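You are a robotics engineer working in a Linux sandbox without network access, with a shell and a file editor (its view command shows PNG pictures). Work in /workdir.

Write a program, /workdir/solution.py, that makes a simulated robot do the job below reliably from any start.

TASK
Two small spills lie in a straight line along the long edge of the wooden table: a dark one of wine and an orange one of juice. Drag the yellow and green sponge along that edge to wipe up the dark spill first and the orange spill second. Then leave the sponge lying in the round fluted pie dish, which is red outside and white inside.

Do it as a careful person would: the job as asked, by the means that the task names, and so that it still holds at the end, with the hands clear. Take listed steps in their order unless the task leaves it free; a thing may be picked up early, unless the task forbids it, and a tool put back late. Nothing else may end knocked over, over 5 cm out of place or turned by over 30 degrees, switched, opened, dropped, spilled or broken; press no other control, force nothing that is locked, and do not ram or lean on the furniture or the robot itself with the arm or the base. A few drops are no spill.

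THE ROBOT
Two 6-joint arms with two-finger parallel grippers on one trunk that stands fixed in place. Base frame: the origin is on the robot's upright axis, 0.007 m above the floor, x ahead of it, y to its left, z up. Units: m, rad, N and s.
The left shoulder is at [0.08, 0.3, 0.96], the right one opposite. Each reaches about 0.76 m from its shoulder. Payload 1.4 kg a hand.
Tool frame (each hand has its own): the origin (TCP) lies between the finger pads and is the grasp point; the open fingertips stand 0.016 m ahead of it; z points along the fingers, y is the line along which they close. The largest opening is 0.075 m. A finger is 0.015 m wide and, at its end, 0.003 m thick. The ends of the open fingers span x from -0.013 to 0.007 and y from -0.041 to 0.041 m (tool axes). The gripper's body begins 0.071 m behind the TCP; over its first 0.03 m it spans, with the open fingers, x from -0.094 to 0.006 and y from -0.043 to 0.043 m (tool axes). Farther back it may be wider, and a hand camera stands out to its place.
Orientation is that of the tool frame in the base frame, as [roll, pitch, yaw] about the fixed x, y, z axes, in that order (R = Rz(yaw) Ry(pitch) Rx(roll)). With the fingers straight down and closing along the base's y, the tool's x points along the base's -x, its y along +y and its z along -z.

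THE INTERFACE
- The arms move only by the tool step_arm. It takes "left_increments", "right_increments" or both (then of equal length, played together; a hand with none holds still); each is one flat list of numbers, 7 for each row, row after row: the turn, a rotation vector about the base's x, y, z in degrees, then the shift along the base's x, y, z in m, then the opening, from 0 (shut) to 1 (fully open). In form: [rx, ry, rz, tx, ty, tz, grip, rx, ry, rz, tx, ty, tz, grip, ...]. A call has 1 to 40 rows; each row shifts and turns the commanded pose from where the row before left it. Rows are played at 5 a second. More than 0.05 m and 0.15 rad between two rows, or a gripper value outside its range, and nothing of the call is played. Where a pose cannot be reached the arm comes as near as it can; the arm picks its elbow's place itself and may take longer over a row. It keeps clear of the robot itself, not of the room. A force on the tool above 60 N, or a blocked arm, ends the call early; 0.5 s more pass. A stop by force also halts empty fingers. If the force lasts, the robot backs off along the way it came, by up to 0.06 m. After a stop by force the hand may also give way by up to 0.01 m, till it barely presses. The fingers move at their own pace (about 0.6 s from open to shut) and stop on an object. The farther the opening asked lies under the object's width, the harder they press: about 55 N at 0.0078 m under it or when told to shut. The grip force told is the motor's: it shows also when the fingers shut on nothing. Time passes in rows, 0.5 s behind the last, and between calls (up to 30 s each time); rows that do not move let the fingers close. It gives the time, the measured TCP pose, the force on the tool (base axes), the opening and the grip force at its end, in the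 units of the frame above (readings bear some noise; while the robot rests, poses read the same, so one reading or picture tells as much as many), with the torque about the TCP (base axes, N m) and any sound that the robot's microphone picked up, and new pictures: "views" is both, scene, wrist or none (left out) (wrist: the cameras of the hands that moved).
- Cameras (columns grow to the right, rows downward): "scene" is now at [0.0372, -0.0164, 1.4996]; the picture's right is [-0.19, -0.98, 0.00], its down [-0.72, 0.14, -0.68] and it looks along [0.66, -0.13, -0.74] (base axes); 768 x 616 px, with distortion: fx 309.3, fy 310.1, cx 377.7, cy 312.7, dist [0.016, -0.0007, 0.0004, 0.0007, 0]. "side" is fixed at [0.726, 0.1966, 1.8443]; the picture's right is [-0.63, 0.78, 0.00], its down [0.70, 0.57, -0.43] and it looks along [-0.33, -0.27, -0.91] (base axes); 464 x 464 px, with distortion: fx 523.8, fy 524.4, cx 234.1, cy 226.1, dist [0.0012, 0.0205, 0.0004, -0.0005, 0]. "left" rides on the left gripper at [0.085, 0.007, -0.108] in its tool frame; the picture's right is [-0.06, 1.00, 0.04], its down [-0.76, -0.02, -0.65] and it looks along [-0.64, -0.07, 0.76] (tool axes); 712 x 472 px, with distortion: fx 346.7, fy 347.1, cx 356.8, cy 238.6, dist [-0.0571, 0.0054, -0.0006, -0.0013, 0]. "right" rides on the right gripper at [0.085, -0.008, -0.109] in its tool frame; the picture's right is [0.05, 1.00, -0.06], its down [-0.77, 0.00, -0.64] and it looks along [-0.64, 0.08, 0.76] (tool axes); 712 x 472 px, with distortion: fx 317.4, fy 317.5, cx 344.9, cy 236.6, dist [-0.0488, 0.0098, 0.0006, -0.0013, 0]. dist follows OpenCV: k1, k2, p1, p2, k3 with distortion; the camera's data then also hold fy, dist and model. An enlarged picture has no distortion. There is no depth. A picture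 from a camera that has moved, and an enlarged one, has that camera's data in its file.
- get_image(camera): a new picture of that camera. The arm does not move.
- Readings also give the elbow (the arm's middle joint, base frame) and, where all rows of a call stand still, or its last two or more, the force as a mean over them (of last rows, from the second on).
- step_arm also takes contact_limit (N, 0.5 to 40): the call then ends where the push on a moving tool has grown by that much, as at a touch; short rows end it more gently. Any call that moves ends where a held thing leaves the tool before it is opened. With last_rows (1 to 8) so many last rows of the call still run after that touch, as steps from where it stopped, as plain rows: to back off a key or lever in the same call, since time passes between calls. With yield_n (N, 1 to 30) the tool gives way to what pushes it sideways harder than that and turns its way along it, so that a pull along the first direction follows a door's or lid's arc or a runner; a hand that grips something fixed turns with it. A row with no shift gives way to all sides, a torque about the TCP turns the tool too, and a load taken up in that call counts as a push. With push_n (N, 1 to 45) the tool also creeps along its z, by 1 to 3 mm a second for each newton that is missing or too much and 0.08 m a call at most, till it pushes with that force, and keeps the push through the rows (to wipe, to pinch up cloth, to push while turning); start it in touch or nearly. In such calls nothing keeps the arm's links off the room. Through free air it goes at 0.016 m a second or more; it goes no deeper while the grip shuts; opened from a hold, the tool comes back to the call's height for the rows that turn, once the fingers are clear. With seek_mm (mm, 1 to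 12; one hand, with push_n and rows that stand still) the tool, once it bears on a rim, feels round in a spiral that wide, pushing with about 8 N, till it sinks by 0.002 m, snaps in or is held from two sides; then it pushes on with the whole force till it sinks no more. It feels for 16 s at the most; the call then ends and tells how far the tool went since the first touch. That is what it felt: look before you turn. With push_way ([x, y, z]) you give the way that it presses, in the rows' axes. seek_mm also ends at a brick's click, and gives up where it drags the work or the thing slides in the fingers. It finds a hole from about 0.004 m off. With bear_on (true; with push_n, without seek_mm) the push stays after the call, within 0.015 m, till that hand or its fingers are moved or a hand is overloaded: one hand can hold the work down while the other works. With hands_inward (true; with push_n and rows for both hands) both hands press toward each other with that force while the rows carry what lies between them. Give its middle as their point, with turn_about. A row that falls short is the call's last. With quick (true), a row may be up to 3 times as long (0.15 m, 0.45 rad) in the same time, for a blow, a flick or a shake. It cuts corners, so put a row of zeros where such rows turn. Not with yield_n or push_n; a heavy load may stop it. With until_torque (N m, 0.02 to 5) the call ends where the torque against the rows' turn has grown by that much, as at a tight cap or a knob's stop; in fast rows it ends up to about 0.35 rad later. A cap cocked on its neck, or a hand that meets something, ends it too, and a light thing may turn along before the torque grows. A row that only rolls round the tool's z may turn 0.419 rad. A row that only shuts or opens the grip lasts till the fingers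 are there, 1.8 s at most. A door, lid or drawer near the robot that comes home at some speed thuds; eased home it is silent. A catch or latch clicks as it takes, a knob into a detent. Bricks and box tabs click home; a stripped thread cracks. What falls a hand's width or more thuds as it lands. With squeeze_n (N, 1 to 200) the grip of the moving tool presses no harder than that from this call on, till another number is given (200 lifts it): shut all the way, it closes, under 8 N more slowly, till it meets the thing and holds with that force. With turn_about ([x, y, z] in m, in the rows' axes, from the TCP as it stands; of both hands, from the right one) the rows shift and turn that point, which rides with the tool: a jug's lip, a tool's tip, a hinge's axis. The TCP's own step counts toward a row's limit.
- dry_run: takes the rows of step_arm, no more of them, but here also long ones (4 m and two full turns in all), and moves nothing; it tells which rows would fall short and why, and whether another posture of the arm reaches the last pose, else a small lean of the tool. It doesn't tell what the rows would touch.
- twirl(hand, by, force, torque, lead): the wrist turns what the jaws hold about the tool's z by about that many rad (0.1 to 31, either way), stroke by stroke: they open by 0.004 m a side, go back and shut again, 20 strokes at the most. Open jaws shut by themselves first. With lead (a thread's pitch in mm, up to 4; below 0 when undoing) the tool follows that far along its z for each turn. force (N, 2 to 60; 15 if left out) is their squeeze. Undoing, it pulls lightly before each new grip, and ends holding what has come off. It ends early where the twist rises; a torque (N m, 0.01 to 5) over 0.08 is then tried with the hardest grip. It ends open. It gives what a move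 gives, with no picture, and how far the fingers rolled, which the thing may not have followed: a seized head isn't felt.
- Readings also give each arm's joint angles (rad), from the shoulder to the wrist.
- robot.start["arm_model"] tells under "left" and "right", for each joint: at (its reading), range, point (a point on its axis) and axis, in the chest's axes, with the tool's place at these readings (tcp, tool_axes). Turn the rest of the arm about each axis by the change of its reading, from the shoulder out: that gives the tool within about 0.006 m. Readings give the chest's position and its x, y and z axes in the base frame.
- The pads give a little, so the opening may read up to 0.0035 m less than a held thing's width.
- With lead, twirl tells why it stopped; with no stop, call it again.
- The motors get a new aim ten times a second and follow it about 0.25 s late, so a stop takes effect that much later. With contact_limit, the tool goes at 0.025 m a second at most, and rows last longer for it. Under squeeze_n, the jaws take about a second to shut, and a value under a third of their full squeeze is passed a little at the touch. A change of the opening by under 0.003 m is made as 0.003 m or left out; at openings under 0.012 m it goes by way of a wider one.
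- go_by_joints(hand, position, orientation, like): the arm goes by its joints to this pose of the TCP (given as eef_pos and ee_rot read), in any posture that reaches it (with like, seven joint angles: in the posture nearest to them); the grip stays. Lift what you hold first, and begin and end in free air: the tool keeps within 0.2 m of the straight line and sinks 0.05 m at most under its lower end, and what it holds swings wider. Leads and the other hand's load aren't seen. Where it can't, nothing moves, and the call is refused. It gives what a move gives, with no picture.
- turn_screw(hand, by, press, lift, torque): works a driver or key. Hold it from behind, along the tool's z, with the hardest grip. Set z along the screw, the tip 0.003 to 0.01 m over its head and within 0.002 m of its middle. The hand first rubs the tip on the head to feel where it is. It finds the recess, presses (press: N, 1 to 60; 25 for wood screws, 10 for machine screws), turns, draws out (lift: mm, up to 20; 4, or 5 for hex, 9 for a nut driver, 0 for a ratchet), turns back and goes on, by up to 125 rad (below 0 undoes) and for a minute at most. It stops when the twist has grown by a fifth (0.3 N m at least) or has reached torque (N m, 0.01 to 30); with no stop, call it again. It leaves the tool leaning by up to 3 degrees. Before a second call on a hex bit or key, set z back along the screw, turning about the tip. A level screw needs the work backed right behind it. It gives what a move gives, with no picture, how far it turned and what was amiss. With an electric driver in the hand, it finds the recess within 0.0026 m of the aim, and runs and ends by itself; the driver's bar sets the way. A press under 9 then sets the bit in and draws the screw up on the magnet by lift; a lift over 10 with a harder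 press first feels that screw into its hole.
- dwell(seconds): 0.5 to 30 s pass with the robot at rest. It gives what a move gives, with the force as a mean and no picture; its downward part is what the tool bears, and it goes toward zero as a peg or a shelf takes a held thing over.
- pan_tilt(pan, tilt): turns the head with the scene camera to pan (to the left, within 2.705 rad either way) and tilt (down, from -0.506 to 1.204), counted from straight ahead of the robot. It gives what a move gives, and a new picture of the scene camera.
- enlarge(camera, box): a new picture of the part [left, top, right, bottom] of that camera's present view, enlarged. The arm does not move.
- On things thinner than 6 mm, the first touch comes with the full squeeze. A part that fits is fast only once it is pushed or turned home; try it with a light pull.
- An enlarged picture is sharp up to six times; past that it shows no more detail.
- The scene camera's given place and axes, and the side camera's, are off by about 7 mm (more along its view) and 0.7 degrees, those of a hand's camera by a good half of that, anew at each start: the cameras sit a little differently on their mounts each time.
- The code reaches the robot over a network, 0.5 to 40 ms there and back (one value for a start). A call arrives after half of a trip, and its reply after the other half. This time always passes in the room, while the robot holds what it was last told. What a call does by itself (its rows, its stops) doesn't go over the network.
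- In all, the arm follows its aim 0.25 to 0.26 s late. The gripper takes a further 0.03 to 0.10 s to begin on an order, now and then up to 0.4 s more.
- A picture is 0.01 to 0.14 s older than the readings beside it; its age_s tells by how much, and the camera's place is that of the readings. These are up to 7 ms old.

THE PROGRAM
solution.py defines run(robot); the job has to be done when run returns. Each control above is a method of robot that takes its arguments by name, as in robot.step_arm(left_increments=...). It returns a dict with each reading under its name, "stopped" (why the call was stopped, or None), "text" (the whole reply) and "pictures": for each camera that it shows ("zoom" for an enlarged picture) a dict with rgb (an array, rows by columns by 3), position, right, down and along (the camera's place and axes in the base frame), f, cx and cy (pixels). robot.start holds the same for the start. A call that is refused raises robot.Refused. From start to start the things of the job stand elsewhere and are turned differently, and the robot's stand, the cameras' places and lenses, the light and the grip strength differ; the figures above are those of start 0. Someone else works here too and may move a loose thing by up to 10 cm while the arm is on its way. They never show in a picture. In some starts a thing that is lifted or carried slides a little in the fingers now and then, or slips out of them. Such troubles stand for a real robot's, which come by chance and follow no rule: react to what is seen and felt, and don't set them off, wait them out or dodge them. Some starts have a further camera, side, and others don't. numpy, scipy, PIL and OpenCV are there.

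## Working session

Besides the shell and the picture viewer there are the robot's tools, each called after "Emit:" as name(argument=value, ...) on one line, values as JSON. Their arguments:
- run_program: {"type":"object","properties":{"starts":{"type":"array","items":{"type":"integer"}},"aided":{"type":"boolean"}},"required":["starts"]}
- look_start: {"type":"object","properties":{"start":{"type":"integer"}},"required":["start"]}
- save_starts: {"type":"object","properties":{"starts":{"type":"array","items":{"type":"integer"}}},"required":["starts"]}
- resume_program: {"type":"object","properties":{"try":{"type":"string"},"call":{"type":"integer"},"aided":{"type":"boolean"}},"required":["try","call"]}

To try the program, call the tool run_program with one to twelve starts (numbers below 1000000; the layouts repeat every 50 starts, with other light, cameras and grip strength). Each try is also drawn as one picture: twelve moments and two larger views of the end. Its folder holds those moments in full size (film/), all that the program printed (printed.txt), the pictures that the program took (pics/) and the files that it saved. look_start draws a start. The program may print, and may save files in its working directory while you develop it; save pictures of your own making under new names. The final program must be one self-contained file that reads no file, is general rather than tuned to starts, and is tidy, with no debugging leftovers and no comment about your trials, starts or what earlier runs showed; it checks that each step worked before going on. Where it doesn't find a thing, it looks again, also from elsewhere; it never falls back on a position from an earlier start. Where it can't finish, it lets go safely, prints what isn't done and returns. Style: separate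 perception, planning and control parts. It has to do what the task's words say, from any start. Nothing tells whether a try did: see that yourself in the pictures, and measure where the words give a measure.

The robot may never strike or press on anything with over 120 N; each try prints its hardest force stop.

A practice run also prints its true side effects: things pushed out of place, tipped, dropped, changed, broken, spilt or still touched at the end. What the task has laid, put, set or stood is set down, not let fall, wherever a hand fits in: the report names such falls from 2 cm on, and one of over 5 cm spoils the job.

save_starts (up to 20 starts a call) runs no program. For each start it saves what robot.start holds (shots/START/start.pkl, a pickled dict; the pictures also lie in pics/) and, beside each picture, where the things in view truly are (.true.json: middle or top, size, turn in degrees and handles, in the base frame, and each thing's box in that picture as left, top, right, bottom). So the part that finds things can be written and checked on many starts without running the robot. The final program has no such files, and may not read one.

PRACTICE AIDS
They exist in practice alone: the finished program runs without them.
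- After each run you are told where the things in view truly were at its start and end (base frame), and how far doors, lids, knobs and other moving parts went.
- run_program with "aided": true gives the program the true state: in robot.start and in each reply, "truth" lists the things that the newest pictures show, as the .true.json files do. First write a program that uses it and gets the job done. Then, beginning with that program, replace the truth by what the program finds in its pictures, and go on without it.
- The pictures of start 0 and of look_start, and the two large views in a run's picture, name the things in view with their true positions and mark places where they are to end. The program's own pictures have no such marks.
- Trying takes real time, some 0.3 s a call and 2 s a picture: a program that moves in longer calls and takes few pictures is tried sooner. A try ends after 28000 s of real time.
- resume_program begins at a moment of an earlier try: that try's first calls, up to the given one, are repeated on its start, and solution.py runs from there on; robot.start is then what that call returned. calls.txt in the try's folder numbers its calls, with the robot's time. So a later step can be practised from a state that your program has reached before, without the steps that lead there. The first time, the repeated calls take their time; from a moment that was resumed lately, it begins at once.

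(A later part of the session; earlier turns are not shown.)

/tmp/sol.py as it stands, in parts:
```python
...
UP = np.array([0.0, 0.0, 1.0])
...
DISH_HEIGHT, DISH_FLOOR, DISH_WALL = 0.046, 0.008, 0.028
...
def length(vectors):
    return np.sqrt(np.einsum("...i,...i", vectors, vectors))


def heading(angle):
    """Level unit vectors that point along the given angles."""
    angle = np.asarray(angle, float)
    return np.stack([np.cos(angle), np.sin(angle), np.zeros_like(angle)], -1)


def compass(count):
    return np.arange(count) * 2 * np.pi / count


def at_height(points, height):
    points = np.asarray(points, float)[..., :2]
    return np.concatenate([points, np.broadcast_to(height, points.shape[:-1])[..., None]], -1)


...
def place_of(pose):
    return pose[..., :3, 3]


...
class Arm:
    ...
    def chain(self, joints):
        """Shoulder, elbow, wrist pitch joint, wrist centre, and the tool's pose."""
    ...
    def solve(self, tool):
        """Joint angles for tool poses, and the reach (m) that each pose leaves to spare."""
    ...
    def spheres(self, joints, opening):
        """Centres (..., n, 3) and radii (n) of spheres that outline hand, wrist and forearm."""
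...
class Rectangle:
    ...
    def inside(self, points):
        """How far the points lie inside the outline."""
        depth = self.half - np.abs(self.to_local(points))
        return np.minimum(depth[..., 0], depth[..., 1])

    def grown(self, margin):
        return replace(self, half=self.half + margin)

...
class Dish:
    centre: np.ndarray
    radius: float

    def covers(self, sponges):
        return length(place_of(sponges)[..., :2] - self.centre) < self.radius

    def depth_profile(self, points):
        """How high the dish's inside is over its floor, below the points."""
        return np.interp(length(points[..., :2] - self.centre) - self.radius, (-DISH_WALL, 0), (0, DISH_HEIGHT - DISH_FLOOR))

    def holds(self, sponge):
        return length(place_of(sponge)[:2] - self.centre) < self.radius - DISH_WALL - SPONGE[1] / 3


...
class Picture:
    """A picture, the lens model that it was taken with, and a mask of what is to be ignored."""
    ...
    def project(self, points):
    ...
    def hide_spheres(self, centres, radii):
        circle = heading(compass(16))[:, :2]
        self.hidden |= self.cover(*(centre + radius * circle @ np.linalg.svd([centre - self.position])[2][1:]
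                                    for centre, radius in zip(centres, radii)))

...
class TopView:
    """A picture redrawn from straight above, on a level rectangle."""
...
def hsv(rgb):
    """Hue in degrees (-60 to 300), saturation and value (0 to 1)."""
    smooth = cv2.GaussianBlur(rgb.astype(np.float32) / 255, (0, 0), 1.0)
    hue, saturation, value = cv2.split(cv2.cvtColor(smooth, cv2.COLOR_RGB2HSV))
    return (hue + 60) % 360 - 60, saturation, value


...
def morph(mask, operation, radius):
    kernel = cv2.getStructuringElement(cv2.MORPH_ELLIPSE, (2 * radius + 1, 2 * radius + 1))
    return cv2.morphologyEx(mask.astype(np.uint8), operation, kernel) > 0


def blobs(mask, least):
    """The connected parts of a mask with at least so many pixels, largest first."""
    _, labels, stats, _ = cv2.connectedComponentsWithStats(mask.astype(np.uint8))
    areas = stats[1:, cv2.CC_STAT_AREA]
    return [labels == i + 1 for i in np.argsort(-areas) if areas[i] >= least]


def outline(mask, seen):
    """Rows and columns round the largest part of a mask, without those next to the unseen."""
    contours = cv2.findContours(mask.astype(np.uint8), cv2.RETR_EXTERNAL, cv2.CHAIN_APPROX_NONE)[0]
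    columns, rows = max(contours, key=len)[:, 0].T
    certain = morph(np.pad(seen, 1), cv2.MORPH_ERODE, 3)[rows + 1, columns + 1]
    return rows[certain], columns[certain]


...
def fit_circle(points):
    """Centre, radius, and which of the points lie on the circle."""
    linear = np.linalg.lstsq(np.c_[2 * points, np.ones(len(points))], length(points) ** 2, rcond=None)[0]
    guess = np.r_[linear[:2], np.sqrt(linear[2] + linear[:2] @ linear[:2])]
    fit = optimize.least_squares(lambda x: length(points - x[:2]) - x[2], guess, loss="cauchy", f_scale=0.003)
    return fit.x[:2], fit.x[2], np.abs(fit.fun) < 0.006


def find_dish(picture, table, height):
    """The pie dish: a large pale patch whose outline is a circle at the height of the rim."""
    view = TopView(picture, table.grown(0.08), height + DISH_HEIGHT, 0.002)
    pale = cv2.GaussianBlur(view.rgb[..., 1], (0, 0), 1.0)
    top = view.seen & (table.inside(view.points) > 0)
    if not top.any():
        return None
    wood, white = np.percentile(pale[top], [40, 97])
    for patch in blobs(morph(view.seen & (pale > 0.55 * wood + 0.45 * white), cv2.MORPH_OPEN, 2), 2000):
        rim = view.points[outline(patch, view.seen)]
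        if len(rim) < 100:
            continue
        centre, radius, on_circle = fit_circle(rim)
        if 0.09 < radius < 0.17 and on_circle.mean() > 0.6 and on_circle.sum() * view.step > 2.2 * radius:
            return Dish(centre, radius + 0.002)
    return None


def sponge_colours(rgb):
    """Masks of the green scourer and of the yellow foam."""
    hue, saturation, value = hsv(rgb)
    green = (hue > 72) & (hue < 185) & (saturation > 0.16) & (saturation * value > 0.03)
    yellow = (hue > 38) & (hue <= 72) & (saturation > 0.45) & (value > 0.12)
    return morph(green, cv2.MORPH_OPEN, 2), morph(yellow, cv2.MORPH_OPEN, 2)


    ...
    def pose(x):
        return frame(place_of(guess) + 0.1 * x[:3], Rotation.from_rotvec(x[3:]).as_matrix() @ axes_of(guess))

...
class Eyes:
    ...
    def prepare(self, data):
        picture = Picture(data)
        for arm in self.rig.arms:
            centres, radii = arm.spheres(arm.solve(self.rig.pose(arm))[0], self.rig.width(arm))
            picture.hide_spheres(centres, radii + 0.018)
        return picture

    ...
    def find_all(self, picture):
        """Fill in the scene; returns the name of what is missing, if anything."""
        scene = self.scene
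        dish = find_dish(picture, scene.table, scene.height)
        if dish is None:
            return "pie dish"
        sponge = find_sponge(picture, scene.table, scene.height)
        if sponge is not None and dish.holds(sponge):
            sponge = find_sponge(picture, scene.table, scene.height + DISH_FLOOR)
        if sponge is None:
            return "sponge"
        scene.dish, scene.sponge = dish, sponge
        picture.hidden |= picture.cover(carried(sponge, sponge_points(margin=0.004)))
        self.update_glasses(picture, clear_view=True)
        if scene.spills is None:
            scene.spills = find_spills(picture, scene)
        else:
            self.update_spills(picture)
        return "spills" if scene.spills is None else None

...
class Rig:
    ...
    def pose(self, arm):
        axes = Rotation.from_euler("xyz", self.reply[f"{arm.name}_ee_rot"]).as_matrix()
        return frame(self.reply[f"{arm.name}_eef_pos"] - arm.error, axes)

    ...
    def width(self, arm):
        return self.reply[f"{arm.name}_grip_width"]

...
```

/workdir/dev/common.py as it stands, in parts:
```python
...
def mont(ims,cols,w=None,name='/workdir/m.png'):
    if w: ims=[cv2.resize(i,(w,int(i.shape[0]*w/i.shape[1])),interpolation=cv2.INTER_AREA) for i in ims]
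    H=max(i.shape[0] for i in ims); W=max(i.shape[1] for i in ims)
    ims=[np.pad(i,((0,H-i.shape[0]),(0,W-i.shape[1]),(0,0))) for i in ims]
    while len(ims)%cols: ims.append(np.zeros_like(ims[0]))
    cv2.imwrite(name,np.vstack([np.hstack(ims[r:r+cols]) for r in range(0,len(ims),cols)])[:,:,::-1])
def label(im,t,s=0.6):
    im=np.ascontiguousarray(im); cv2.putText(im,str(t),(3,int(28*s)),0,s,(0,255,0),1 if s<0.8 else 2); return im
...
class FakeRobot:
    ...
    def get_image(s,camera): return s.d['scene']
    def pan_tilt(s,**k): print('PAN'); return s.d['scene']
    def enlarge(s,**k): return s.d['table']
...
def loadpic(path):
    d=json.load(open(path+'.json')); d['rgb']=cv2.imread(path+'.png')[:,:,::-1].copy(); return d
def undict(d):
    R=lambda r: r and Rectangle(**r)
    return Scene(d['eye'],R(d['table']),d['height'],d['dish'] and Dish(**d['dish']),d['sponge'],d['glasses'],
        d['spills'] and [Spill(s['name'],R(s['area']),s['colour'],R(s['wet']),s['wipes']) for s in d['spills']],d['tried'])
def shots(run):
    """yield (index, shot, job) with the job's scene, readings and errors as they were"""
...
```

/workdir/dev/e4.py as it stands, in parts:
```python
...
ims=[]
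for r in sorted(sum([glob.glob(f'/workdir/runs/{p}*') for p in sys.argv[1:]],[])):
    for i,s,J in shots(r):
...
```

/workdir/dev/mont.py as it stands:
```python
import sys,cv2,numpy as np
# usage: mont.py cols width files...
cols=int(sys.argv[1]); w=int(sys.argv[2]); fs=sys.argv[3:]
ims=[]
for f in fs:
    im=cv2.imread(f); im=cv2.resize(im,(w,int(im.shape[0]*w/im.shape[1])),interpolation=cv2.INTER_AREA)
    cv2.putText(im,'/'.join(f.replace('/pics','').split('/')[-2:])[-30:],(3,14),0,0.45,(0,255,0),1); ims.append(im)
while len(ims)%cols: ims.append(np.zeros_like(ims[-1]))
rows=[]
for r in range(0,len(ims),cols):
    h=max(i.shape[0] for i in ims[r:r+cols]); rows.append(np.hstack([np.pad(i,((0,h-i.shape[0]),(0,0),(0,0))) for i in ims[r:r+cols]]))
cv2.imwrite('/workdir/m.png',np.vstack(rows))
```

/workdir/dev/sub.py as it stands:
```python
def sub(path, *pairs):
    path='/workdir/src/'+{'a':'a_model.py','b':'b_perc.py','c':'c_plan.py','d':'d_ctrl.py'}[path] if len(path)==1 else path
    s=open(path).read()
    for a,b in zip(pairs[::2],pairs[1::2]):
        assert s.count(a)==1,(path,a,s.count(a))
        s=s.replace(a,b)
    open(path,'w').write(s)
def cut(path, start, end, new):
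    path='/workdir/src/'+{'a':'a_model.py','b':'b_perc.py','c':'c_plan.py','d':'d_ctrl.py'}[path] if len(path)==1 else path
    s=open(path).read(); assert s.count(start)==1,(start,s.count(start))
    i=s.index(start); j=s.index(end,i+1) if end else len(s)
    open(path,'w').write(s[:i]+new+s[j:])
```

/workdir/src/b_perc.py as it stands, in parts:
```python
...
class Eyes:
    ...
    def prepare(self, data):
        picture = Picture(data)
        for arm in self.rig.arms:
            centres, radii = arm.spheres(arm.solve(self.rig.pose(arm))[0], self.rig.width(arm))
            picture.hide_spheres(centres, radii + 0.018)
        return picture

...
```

```bash
cd /workdir/dev && export OMP_NUM_THREADS=1 OPENBLAS_NUM_THREADS=1
python - <<'EOF'
import glob,pickle,numpy as np
np.set_printoptions(precision=0,suppress=True)
D=[]
for f in sorted(glob.glob('/workdir/runs/03[2-9]_*/shots.pkl')):
    S=pickle.load(open(f,'rb')); e=S[-1]['errors']
    if e[0].any() and e[1].any(): D.append(np.r_[e[0],e[1],e[0]-e[1]]*1000)
D=np.array(D); print(len(D),'mean',D.mean(0),'sd',D.std(0),'max',np.abs(D).max(0))
EOF
L="0 1 52 53 4 5 6 57 58 9 $(seq -s ' ' 10 39)"
for n in $L; do echo $n:1; done | timeout 3000 xargs -P 2 -n 4 python p10.py glass > /tmp/glass0.txt 2>&1; sort -n /tmp/glass0.txt | cut -c1-260
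```

```text
43 mean [ 0. -0.  4. -1.  4.  4.  1. -4. -1.] sd [ 9. 10.  7. 11.  8. 10.  6.  6. 11.] max [31. 26. 16. 34. 19. 28. 17. 18. 23.]
0:1 [-0.088 -0.042] gap 0.046 | Rgrip-30/20 aside | Rgrip42/20 wipe wipe place worst 1.7
1:1 [0.064 0.021] gap 0.066 | Rgrip42/0 wipe aside | Lgrip42/0 wipe place worst 0.2
4:1 [ 0.01  -0.069] gap 0.050 | Rpin(0,54,88)  | Lgrip42/20 wipe wipe place worst 0.6
5:1 [0.063 0.052] gap 0.074 | Rgrip42/20 wipe wipe place worst 0.4
6:1 [ 0.044 -0.024] gap 0.067 | Rpin(60,62,88) over | Rpin(-15,45,70) over | Rgrip42/20 place worst 1.4
9:1 [-0.072  0.058] gap 0.065 | Lpin(-45,62,88)  | Lgrip42/20 wipe wipe place worst 0.6
10:1 [-0.021 -0.046] gap 0.031 | Rgrip42/0 wipe aside | Lgrip42/0 wipe place worst 0.1
11:1 [ 0.053 -0.004] gap 0.050 | Rpin(-0,54,88)  | Rgrip42/20 wipe wipe place worst 1.1
12:1 [-0.06   0.002] gap 0.073 | Lgrip42/0 aside | Rpin(45,54,88) over | Rgrip42/32 wipe place worst 3.3
13:1 [0.091 0.019] gap 0.081 | Lpin(-60,62,88)  | Lgrip42/20 wipe wipe place worst 0.2
14:1 [ 0.035 -0.055] gap 0.070 | Lgrip42/20 wipe wipe place worst 0.2
15:1 [0.043 0.09 ] gap 0.086 | Rpin(-0,62,88)  | Lgrip42/20 wipe wipe place worst 3.3
16:1 [-0.001  0.087] gap 0.062 | Rpin(0,54,-88)  | Lpin(-30,54,88)  | Lgrip42/20 wipe wipe place worst 0.2
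17:1 [-0.062  0.021] gap 0.058 | Rpin(-15,68,88)  | Rpin(0,54,-88)  | Lgrip42/20 wipe wipe place worst 3.0
18:1 [-0.011 -0.052] gap 0.084 | Rpin(-5,80,-76)  | Rpin(15,68,88)  | Rgrip42/20 wipe aside | Lgrip42/32 wipe place worst 9.0
19:1 [ 0.021 -0.072] gap 0.083 | Rpin(15,54,-88)  | Rgrip42/20 wipe wipe place worst 1.7
20:1 [-0.059  0.011] gap 0.044 | Rgrip42/0 wipe wipe aside | Lgrip42/0 place worst 0.4
21:1 [0.053 0.05 ] gap 0.055 | Rgrip42/20 wipe aside | Lgrip42/0 wipe place worst 0.1
22:1 [ 0.024 -0.052] gap 0.048 | Lpin(-30,54,88)  | Rgrip42/0 wipe aside | Lgrip35/0 wipe place worst 0.3
23:1 [ 0.04  -0.083] gap 0.051 | Rgrip42/0 wipe aside | Lgrip42/20 wipe place worst 0.1
24:1 [-0.022 -0.049] gap 0.057 | Lgrip42/0 aside | Rpin(60,54,-70) over | Rpin(0,45,70) over | Rgrip42/20 place worst 0.8
25:1 [-0.061 -0.008] gap 0.090 | Rgrip42/0 wipe wipe aside | Lgrip42/0 place worst 0.3
26:1 [0.003 0.073] gap 0.046 | Rpin(0,54,88)  | Rgrip42/0 wipe aside | Lgrip42/0 wipe place worst 0.5
27:1 [-0.084 -0.054] gap 0.067 | Rpin(-45,68,-88)  | Rgrip42/0 wipe aside | Lgrip42/0 wipe place worst 3.8
28:1 [-0.035 -0.087] gap 0.063 | Rpin(-15,62,-70)  | Rgrip42/0 wipe aside | Lgrip42/20 wipe place worst 0.5
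29:1 [-0.051 -0.041] gap 0.067 | Rpin(-30,62,-70)  | Rgrip42/0 wipe aside | Lgrip42/0 wipe place worst 0.3
30:1 [0.091 0.013] gap 0.054 | Lgrip-15/0 aside | Lgrip42/32 wipe aside | Rgrip42/0 aside | Rpin(30,54,-70) over | Lpin(-15,54,-88)  | Rgrip42/0 place worst 5.0
31:1 [-0.014 -0.062] gap 0.049 | Lgrip25/0 aside | Lgrip42/20 wipe aside | Lpin(-30,54,-88)  | Lpin(-45,62,-88) over | Lgrip42/20 place worst 0.5
32:1 [0.063 0.016] gap 0.028 | Rgrip42/20 wipe wipe aside | Lgrip42/0 place worst 0.2
33:1 [-0.076 -0.005] gap 0.055 | Rgrip42/20 wipe aside | Lgrip35/0 wipe place worst 0.5
34:1 [0.055 0.033] gap 0.071 | Rpin(0,54,-88)  | Rgrip42/0 wipe aside | Lgrip42/0 wipe place worst 0.2
35:1 [-0.082  0.03 ] gap 0.049 | Rpin(-0,54,88)  | Lgrip42/20 wipe wipe place worst 0.2
36:1 [0.061 0.023] gap 0.055 | Lpin(-30,45,88)  | Lgrip42/20 wipe wipe place worst 0.1
37:1 [0.085 0.052] gap 0.058 | Lgrip42/20 wipe wipe place worst 0.2
38:1 [0.074 0.047] gap 0.056 | Rgrip42/0 wipe wipe place worst 0.1
39:1 [-0.075  0.065] gap 0.034 | Lgrip42/32 wipe wipe place worst 1.9
52:1 [-0.071 -0.004] gap 0.063 | Rpin(-15,45,-88)  | Lgrip42/20 wipe wipe place worst 0.1
53:1 [-0.049 -0.042] gap 0.035 | Lgrip42/20 wipe wipe place worst 0.5
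57:1 [-0.016 -0.085] gap 0.063 | Rpin(15,54,88)  | Rgrip42/20 wipe aside | Lgrip42/0 wipe place worst 1.6
58:1 [0.072 0.017] gap 0.053 | Rpin(-15,54,-88)  | Rgrip42/0 wipe aside | Lgrip42/20 wipe place worst 2.5
```

```bash
cd /workdir && python dev/mont.py 3 640 runs/040_start124/pics/009_zoom.png runs/040_start124/pics/012_zoom.png runs/040_start124/pics/041_zoom.png
```

```text
(no output)
```

View /workdir/m.png

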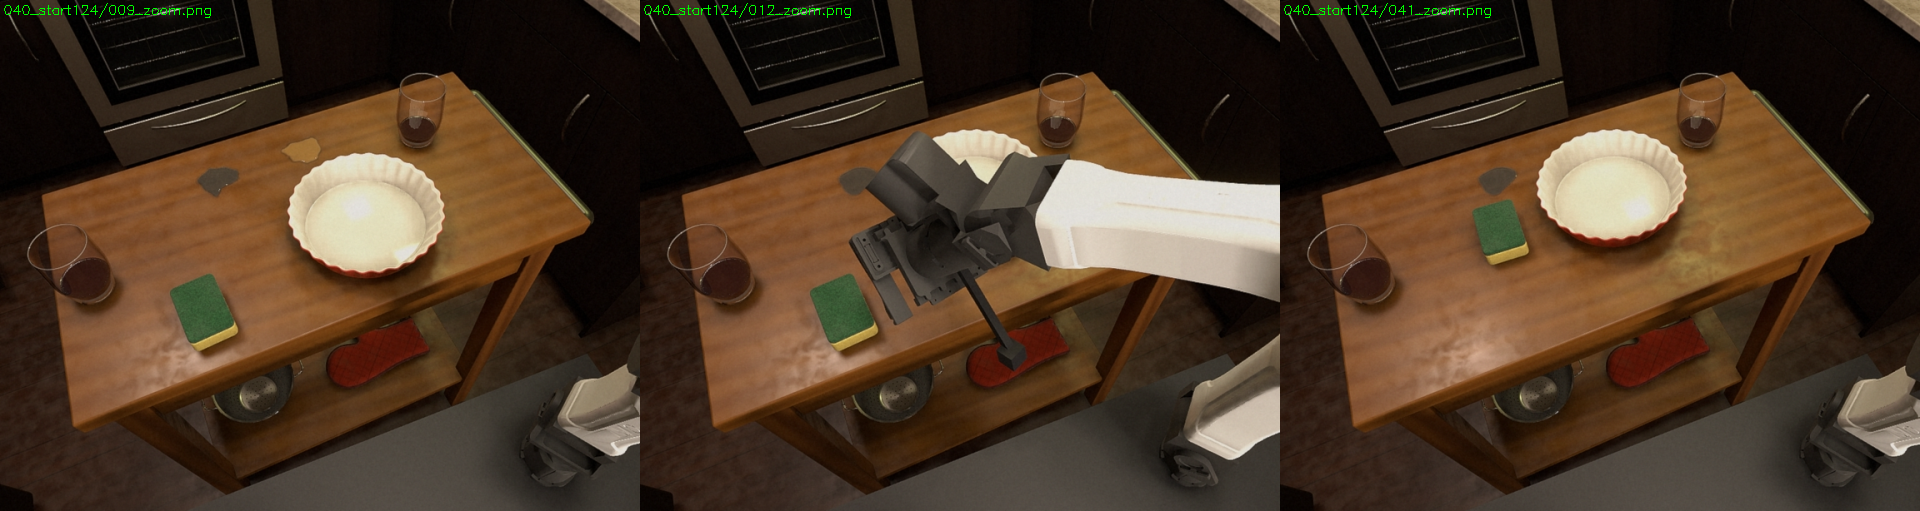

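```bash
cd /workdir/dev && python - <<'EOF'
from sub import *
sub('a', '''    radius: float

    def covers''', '''    radius: float
    tone: np.ndarray     # the paleness and the saturation that tell its inside from the wood

    def covers''')
cut('b', 'def find_dish(', 'def sponge_colours(', '''def tones(rgb):
    """The paleness and the saturation of each pixel."""
    return cv2.GaussianBlur(rgb[..., 1], (0, 0), 1.0), hsv(rgb)[1]


def find_dish(picture, table, height):
    """The pie dish: a large pale patch whose outline is a circle at the height of the rim."""
    view = TopView(picture, table.grown(0.08), height + DISH_HEIGHT, 0.002)
    paleness, saturation = tones(view.rgb)
    top = view.seen & (table.inside(view.points) > 0)
    if not top.any():
        return None
    pale = np.percentile(paleness[top], [40, 97]) @ (0.55, 0.45)
    for patch in blobs(morph(view.seen & (paleness > pale), cv2.MORPH_OPEN, 2), 2000):
        rim = view.points[outline(patch, view.seen)]
        if len(rim) < 100:
            continue
        centre, radius, on_circle = fit_circle(rim)
        if 0.09 < radius < 0.17 and on_circle.mean() > 0.6 and on_circle.sum() * view.step > 2.2 * radius:
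            brown = 0.3 * np.median(saturation[patch]) + 0.7 * np.median(saturation[top])
            return Dish(centre, radius + 0.002, np.array([pale, brown]))
    return None


def follow_dish(picture, dish, table, height):
    """The centre of a partly hidden dish: the old one, unless its disc clearly fits better elsewhere."""
    view = TopView(picture, table.grown(0.08), height + DISH_HEIGHT, 0.002)
    paleness, saturation = tones(view.rgb)
    distance = length(view.points - dish.centre)
    evidence = np.where(paleness > dish.tone[0], 1.0, -1.0 * (saturation > dish.tone[1]))
    evidence *= view.seen & ((table.inside(view.points) > 0.05) | (distance < dish.radius))
    size = 2 * round(dish.radius / view.step) - 1
    disc = cv2.getStructuringElement(cv2.MORPH_ELLIPSE, (size, size)) * view.step ** 2
    fit = cv2.filter2D(evidence, -1, disc, borderType=cv2.BORDER_CONSTANT) - 0.005 * distance
    best = np.where(distance < 0.12, fit, -1).argmax()
    return view.points.reshape(-1, 2)[best] if fit.flat[best] > fit.flat[distance.argmin()] + 0.0006 else dish.centre


''')
sub('b', '''        dish = find_dish(picture, scene.table, scene.height)
        if dish and abs(dish.radius - scene.dish.radius) < 0.006:
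            scene.dish = dish
''', '''        scene.dish.centre = follow_dish(picture, scene.dish, scene.table, scene.height)
''')
s=open('common.py').read().replace("Dish(**d['dish'])","Dish(**{'tone':None,**d['dish']})"); open('common.py','w').write(s)
EOF
grep -n "def cut" -A8 sub.py; cat > d1.py <<'EOF'
from common import *
R=np.random.default_rng(0); E=[]; n=0
for run in sorted(sum([glob.glob(f'/workdir/runs/{p}*') for p in sys.argv[1:]],[])):
    dish=None
    for i,s,J in shots(run):
        if s['name']=='pan_tilt': break
        if s['name']!='enlarge': continue
        sc=J.scene; pic=J.eyes.prepare(loadpic(s['file']))
        rest=all(abs(place_of(J.rig.pose(a))[1])>0.45 and place_of(J.rig.pose(a))[0]<0.26 for a in J.rig.arms)
        if rest: dish=find_dish(pic,sc.table,sc.height); continue
        n+=1
        c=follow_dish(pic,dish,sc.table,sc.height)
        if c is not dish.centre: print('MOVED',run.split('/')[-1],i,s['file'].split('/')[-1],c-dish.centre)
        v=heading(R.uniform(0,7))[:2]*R.uniform(0.03,0.1)
        c=follow_dish(pic,replace(dish,centre=dish.centre+v),sc.table,sc.height)
        E.append((length(c-dish.centre),length(c-dish.centre-v)<1e-6,find_dish(pic,sc.table,sc.height) is None))
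E=np.array(E); print(n,'errors',np.percentile(E[:,0],[50,75,90,95,99]),'missed',E[:,1].mean(),'old finder fails',E[:,2].mean())
EOF
export OMP_NUM_THREADS=1; python d1.py 032 034 035 & python d1.py 036 038 039 040; wait
```

```text
8:def cut(path, start, end, new):
9-    path='/workdir/src/'+{'a':'a_model.py','b':'b_perc.py','c':'c_plan.py','d':'d_ctrl.py'}[path] if len(path)==1 else path
10-    s=open(path).read(); assert s.count(start)==1,(start,s.count(start))
11-    i=s.index(start); j=s.index(end,i+1) if end else len(s)
12-    open(path,'w').write(s[:i]+new+s[j:])
MOVED 032_start15 12 056_zoom [-0.07   0.097]
MOVED 035_start39 4 012_zoom [-0.062  0.102]
MOVED 035_start39 8 039_zoom [-0.06   0.104]
223 errors [0.001 0.002 0.004 0.053 0.158] missed 0.04484304932735426 old finder fails 0.15695067264573992
MOVED 038_start127 15 074_zoom [-0.101  0.065]
MOVED 038_start52 8 030_zoom [-0.069  0.098]
MOVED 038_start52 12 056_zoom [-0.078  0.069]
281 errors [0.001 0.002 0.003 0.004 0.111] missed 0.021352313167259787 old finder fails 0.13167259786476868
```

```bash
cd /workdir/dev && cat > d2.py <<'EOF'
from common import *
ims=[]
for a in sys.argv[1:]:
    run,k=a.split(':')
    for i,s,J in shots('/workdir/runs/'+run):
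        if i!=int(k): continue
        pic=J.eyes.prepare(loadpic(s['file'])); im=pic.rgb.copy(); im[pic.hidden>0]=im[pic.hidden>0]*(0.5,0.5,1)
        d=J.scene.dish; cv2.polylines(im,[pic.project(at_height(d.centre+d.radius*heading(compass(40))[:,:2],0.946)).astype(np.int32)],True,(255,0,255),1)
        ims.append(label(im,a))
mont(ims,3,600)
EOF
python d2.py 032_start15:12 035_start39:4 035_start39:8 038_start127:15 038_start52:8 038_start52:12
```

```text
(no output)
```

View /workdir/m.png

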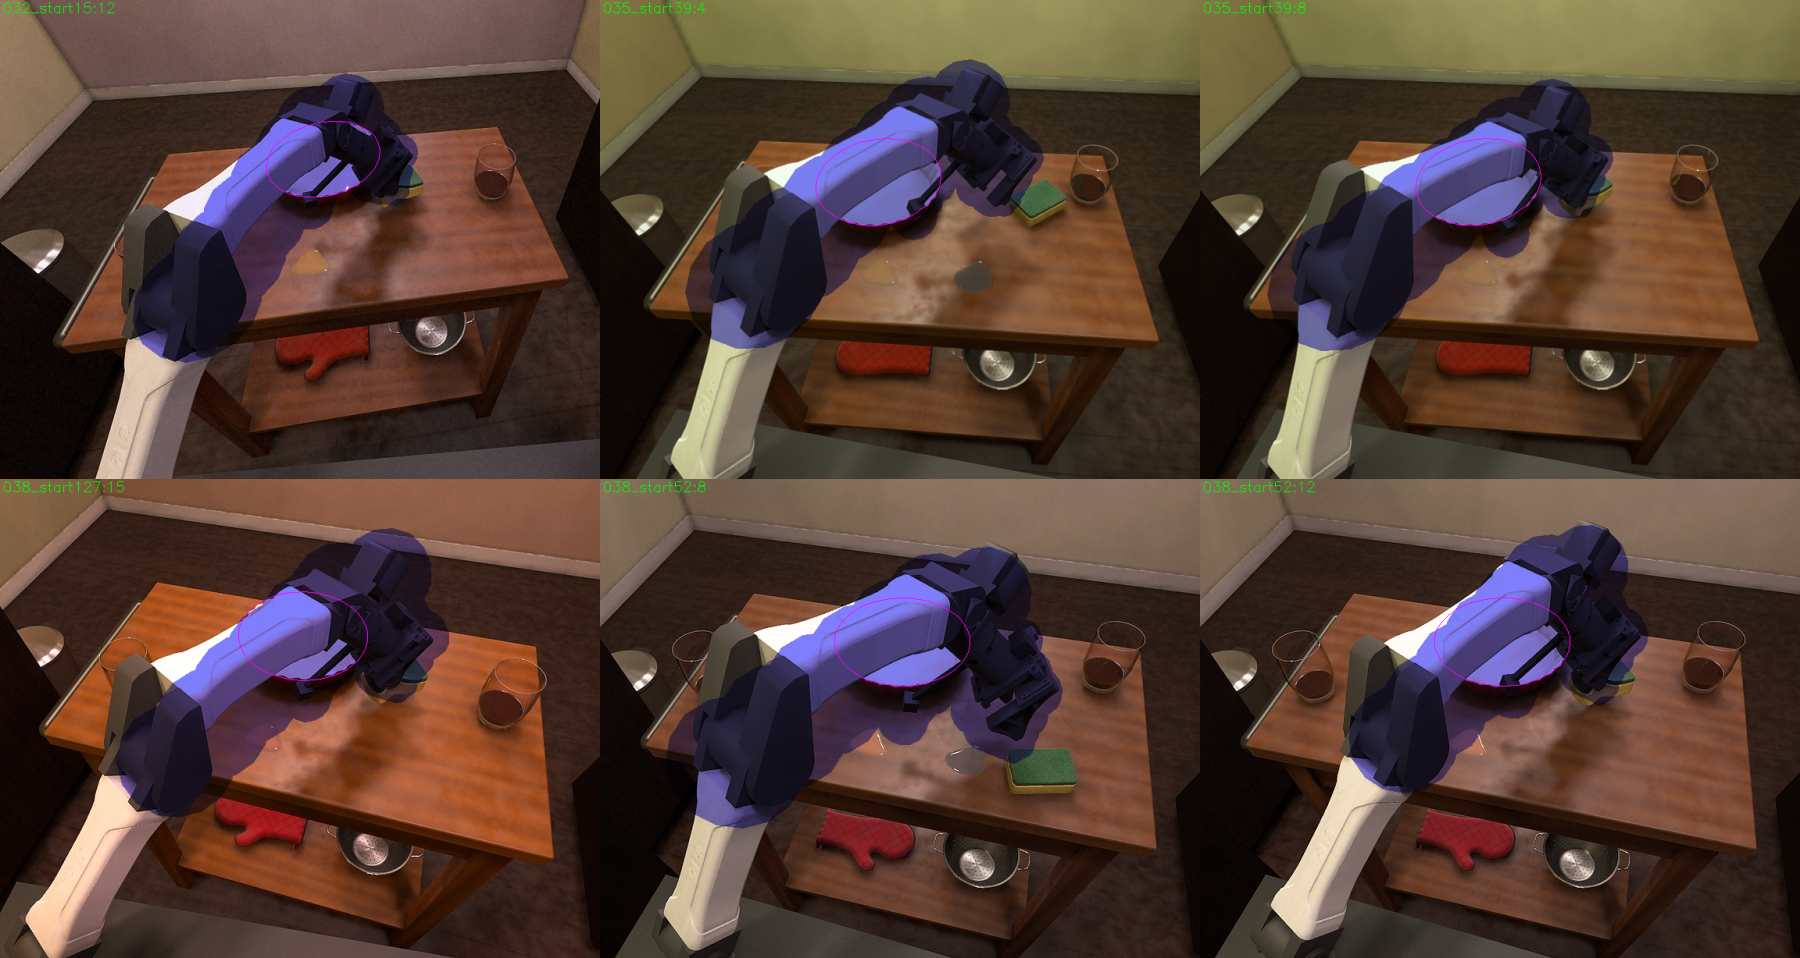

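```bash
cd /workdir/dev && python - <<'EOF'
from sub import *
sub('b', '''        picture = Picture(data)
        for arm in self.rig.arms:
            centres, radii = arm.spheres(arm.solve(self.rig.pose(arm))[0], self.rig.width(arm))
            picture.hide_spheres(centres, radii + 0.018)
''', '''        """A picture of the head camera, with the arms masked out."""
        picture = Picture(data)
        for arm in self.rig.arms:
            joints = arm.solve(self.rig.pose(arm))[0]
            centres, radii = arm.spheres(joints, self.rig.width(arm))
            picture.hide_spheres(centres, radii + 0.018)
            shoulder, elbow, pitch = arm.chain(joints)[:3]
            for end in (shoulder, pitch):
                picture.hide_spheres(np.linspace(end, elbow + 0.06 * UP, 7), [0.05] * 7)
''')
EOF
export OMP_NUM_THREADS=1; python d1.py 029 032 034 035 & python d1.py 036 038 039 040; wait; python d2.py 040_start124:4
```

```text
258 errors [0.001 0.002 0.004 0.048 0.091] missed 0.050387596899224806 old finder fails 0.14728682170542637
281 errors [0.001 0.002 0.003 0.017 0.07 ] missed 0.03558718861209965 old finder fails 0.13523131672597866
```

View /workdir/m.png

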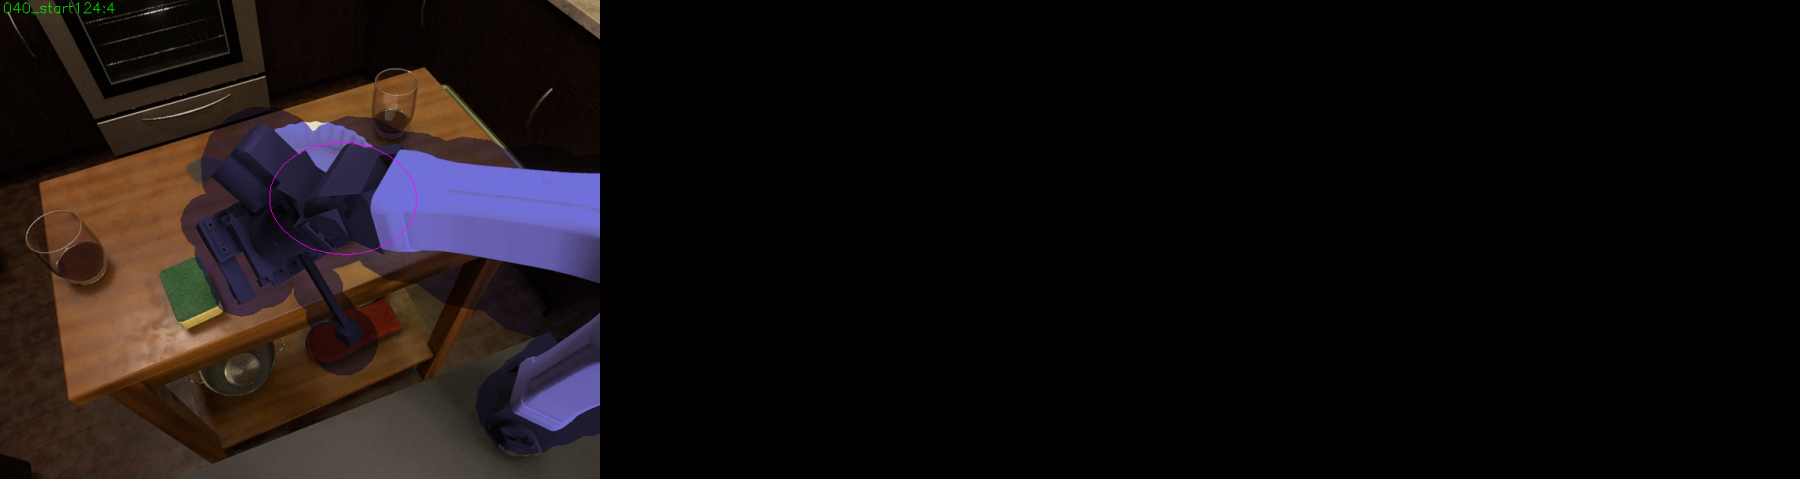

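```bash
cd /workdir && wc -l src/*.py && cat src/a_model.py
```

```text
  271 src/a_model.py
  530 src/b_perc.py
  498 src/c_plan.py
  295 src/d_ctrl.py
 1594 total
"""Wipe up the wine spill, then the juice spill, and leave the sponge in the pie dish.

The head camera maps the table, and a hand camera guides each hand onto the sponge. The sponge
is carried between the fingers; where it is too far away for that, it is dragged under the shut
fingertips. To change hands or holds, it is set down on the table.

Parts: models, perception, planning, control, and the job that joins them. Poses are 4 x 4
matrices in the base frame; most functions take whole arrays of them. The sponge's frame lies in
the middle of its underside, with x along its length.
"""
import re
from dataclasses import dataclass, field, replace
from itertools import product

import cv2
import numpy as np
from scipy import ndimage, optimize
from scipy.spatial import ConvexHull, KDTree
from scipy.spatial.transform import Rotation

# ======================================================================================
# Models
# ======================================================================================

UP = np.array([0.0, 0.0, 1.0])
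WORKTOP_HEIGHT = 0.90                      # in the map; each hand's camera measures the true height
SPONGE = np.array([0.094, 0.064, 0.031])   # length, width, height
SCOURER = 0.008                            # thickness of the green layer
DISH_HEIGHT, DISH_FLOOR, DISH_WALL = 0.046, 0.008, 0.028
GLASS_RADIUS, GLASS_HEIGHT, WINE_LEVEL = 0.040, 0.105, 0.022

SHOULDER, UPPER_ARM, FOREARM, WRIST_LINK, ELBOW_CRANK = 0.02, 0.264, 0.2522, 0.074, 0.24
WRIST_IN_TOOL = np.array([-0.0442, 0.0, -0.1662])
CAMERA_IN_TOOL = np.array([0.085, 0.0, -0.108])
FINGERTIP, FULL_OPENING = 0.016, 0.075
# Joints: swing, shoulder, elbow, wrist pitch, wrist yaw, roll.
JOINT_LOW = np.array([-1.45, -0.90, 0.24, -1.536, -1.536, -2.059])
JOINT_HIGH = np.array([1.45, 2.059, 2.75, 1.536, 1.536, 2.059])
JOINT_STIFFNESS = np.array([80.0, 80.0, 80.0, 10.0, 10.0, 10.0])


class Setback(Exception):
    """A step did not work; the job looks again and plans anew."""


def length(vectors):
    return np.sqrt(np.einsum("...i,...i", vectors, vectors))


def heading(angle):
    """Level unit vectors that point along the given angles."""
    angle = np.asarray(angle, float)
    return np.stack([np.cos(angle), np.sin(angle), np.zeros_like(angle)], -1)


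def compass(count):
    return np.arange(count) * 2 * np.pi / count


def at_height(points, height):
    points = np.asarray(points, float)[..., :2]
    return np.concatenate([points, np.broadcast_to(height, points.shape[:-1])[..., None]], -1)


def turn(axis, angle):
    """Rotation matrices about a coordinate axis, one for each angle."""
    angle = np.asarray(angle, float)
    i, j = {"x": (1, 2), "y": (2, 0), "z": (0, 1)}[axis]
    matrix = np.tile(np.eye(3), angle.shape + (1, 1))
    matrix[..., i, i] = matrix[..., j, j] = np.cos(angle)
    matrix[..., j, i] = np.sin(angle)
    matrix[..., i, j] = -np.sin(angle)
    return matrix


def frame(position, axes):
    pose = np.tile(np.eye(4), np.broadcast_shapes(np.shape(position)[:-1], axes.shape[:-2]) + (1, 1))
    pose[..., :3, 3], pose[..., :3, :3] = position, axes
    return pose


def place_of(pose):
    return pose[..., :3, 3]


def axes_of(pose):
    return pose[..., :3, :3]


def yaw_of(pose):
    return np.arctan2(pose[..., 1, 0], pose[..., 0, 0])


def shifted(pose, shift):
    return frame(place_of(pose) + shift, axes_of(pose))


def lying(centre, height, yaw):
    return frame(at_height(centre, height), turn("z", yaw))


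def carried(pose, points):
    """Points (n, 3) of a pose's own frame, in the base frame."""
    return place_of(pose)[..., None, :] + points @ np.swapaxes(axes_of(pose), -1, -2)


def difference(start, end):
    """The shift and the rotation vector that lead from one pose to another."""
    shift, change = place_of(end) - place_of(start), axes_of(end) @ np.swapaxes(axes_of(start), -1, -2)
    return shift, Rotation.from_matrix(change.reshape(-1, 3, 3)).as_rotvec().reshape(shift.shape)


def travel(start, end):
    """How far the hand has to go between two poses, with turns counted in."""
    return length(length((end - start)[..., :3, :] * (0.11, 0.11, 0.11, 1.0)))


def between(start, end, count):
    """So many evenly spaced poses after the start, up to the end."""
    shift, spin = (part[..., None, :] * np.linspace(1 / count, 1, count)[:, None] for part in difference(start, end))
    change = Rotation.from_rotvec(spin.reshape(-1, 3)).as_matrix().reshape(spin.shape + (3,))
    return frame(place_of(start)[..., None, :] + shift, change @ axes_of(start)[..., None, :, :])


def tool_axes(azimuth, lean, roll=0.0):
    """Fingers down, leaning towards the azimuth, then rolled about their own length (degrees)."""
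    return turn("z", np.radians(azimuth)) @ turn("y", np.radians(180 - lean)) @ turn("z", np.radians(roll))


def hand_spheres(opening):
    """Spheres (x, y, z, radius in the tool frame) that outline fingers, body and camera."""
    spheres = [(-0.044, 0, -0.115, 0.032), (-0.044, 0, -0.145, 0.032), (-0.078, 0, -0.105, 0.02),
               (0.093, 0, -0.120, 0.019)]
    spheres += [(x, 0, -0.121, 0.008) for x in (0.0, 0.03, 0.06)]
    for side in (-1, 1):
        spheres += [(x, side * 0.032, -0.084, 0.014) for x in (-0.004, -0.044, -0.083)]
        finger = ((0.005, 0.014, 0.002), (-0.008, 0.014, 0.002), (0.003, -0.012, 0.005), (-0.028, -0.012, 0.005),
                  (0.0, -0.036, 0.009), (-0.05, -0.036, 0.009), (-0.004, -0.062, 0.013),
                  (-0.044, -0.062, 0.013), (-0.082, -0.066, 0.013))
        spheres += [(x, side * (opening / 2 + radius), z, radius) for x, z, radius in finger]
    return np.array(spheres)


class Arm:
    """The kinematics of one arm, placed in the head camera's map."""

    def __init__(self, name, side):
        self.name, self.side = name, side
        self.error = np.zeros(3)   # where the hand reads, less where it is in the map
        self.calibrated = False

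    @property
    def base(self):
        return np.array([0.06, 0.3 * self.side, 0.96]) - self.error

    def chain(self, joints):
        """Shoulder, elbow, wrist pitch joint, wrist centre, and the tool's pose."""
        swing, shoulder, elbow, pitch, yaw, roll = np.moveaxis(joints, -1, 0)
        out = heading(swing)
        points = [self.base + SHOULDER * out]
        slope = shoulder + elbow + pitch
        for size, angle in ((UPPER_ARM, shoulder), (FOREARM, shoulder + elbow - ELBOW_CRANK), (WRIST_LINK, slope)):
            points.append(points[-1] + size * (np.sin(angle)[..., None] * out + np.cos(angle)[..., None] * UP))
        axes = turn("z", swing) @ turn("y", slope) @ turn("x", -yaw) @ turn("z", roll)
        return (*points, frame(points[-1] - axes @ WRIST_IN_TOOL, axes))

    def tool(self, joints):
        return self.chain(joints)[-1]

    def solve(self, tool):
        """Joint angles for tool poses, and the reach (m) that each pose leaves to spare."""
        wrist = place_of(tool) + axes_of(tool) @ WRIST_IN_TOOL - self.base
        swing = np.arctan2(wrist[..., 1], wrist[..., 0])
        local = turn("z", -swing) @ axes_of(tool)
        slope = np.arctan2(local[..., 0, 2], local[..., 2, 2]) % (2 * np.pi)
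        yaw = np.arcsin(np.clip(local[..., 1, 2], -1, 1))
        local = turn("y", -slope) @ local
        roll = np.arctan2(-local[..., 0, 1], local[..., 0, 0])
        out = length(wrist[..., :2]) - SHOULDER - WRIST_LINK * np.sin(slope)
        rise = wrist[..., 2] - WRIST_LINK * np.cos(slope)
        span = np.hypot(out, rise)
        bend = np.arccos(np.clip((span ** 2 - UPPER_ARM ** 2 - FOREARM ** 2) / (2 * UPPER_ARM * FOREARM), -1, 0.975))
        shoulder = np.arctan2(out, rise) - np.arctan2(FOREARM * np.sin(bend), UPPER_ARM + FOREARM * np.cos(bend))
        elbow = bend + ELBOW_CRANK
        joints = np.stack([swing, shoulder, elbow, slope - shoulder - elbow, yaw, roll], -1)
        play = np.minimum(joints - JOINT_LOW, JOINT_HIGH - joints)
        play[..., 2] = JOINT_HIGH[2] - elbow
        return joints, np.minimum(UPPER_ARM + FOREARM - span, 0.15 * play.min(-1))

    def within_reach(self, tool):
        return self.tool(np.clip(self.solve(tool)[0], JOINT_LOW + 0.01, JOINT_HIGH - 0.01))

    def spheres(self, joints, opening):
        """Centres (..., n, 3) and radii (n) of spheres that outline hand, wrist and forearm."""
        _, elbow, pitch, wrist, tool = self.chain(joints)
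        motor = np.cross(wrist - pitch, heading(joints[..., 0] + np.pi / 2)) / WRIST_LINK
        links = [wrist, wrist + 0.055 * motor, (wrist + pitch) / 2]
        links += [pitch + share * (elbow - pitch) for share in np.linspace(0, 1, 6)]
        spheres = hand_spheres(opening)
        return (np.concatenate([carried(tool, spheres[:, :3]), np.stack(links, -2)], -2),
                np.r_[spheres[:, 3], [0.04] * len(links)])


def sponge_points(bottom=0.0, margin=0.0):
    """The corners of the sponge's rounded block from a height upward, in its own frame."""
    rounding = 0.007
    ways = heading(compass(12) + np.pi / 12)[:, :2]
    rim = np.sign(ways) * (SPONGE[:2] / 2 - rounding) + (rounding + margin) * ways
    return np.r_[at_height(rim, bottom), at_height(rim, SPONGE[2])]


@dataclass
class Rectangle:
    centre: np.ndarray
    yaw: float           # of the long sides
    half: np.ndarray     # half length, half width

    def to_local(self, points):
        return (points[..., :2] - self.centre) @ turn("z", self.yaw)[:2, :2]

    def to_base(self, local):
        return self.centre + local @ turn("z", self.yaw)[:2, :2].T

    def inside(self, points):
        """How far the points lie inside the outline."""
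        depth = self.half - np.abs(self.to_local(points))
        return np.minimum(depth[..., 0], depth[..., 1])

    def grown(self, margin):
        return replace(self, half=self.half + margin)

    def corners(self, height):
        return at_height(self.to_base(self.half * np.array([[1, 1], [-1, 1], [-1, -1], [1, -1]])), height)


@dataclass
class Dish:
    centre: np.ndarray
    radius: float
    tone: np.ndarray     # the paleness and the saturation that tell its inside from the wood

    def covers(self, sponges):
        return length(place_of(sponges)[..., :2] - self.centre) < self.radius

    def depth_profile(self, points):
        """How high the dish's inside is over its floor, below the points."""
        return np.interp(length(points[..., :2] - self.centre) - self.radius, (-DISH_WALL, 0), (0, DISH_HEIGHT - DISH_FLOOR))

    def holds(self, sponge):
        return length(place_of(sponge)[:2] - self.centre) < self.radius - DISH_WALL - SPONGE[1] / 3


@dataclass
class Spill:
    name: str
    area: Rectangle      # as first seen; its x runs along the table's edge, from wine to juice
    colour: np.ndarray   # its departure from the wood
    wet: Rectangle       # what is left of it, in the area's own frame
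    wipes: int = 0


@dataclass
class Scene:
    eye: np.ndarray = None   # the head camera's place
    table: Rectangle = None
    height: float = WORKTOP_HEIGHT
    dish: Dish = None
    sponge: np.ndarray = None
    glasses: list = field(default_factory=list)
    spills: list = None  # those still to be wiped, in their order
    tried: list = field(default_factory=list)   # tool poses at which the sponge was approached in this stage
```

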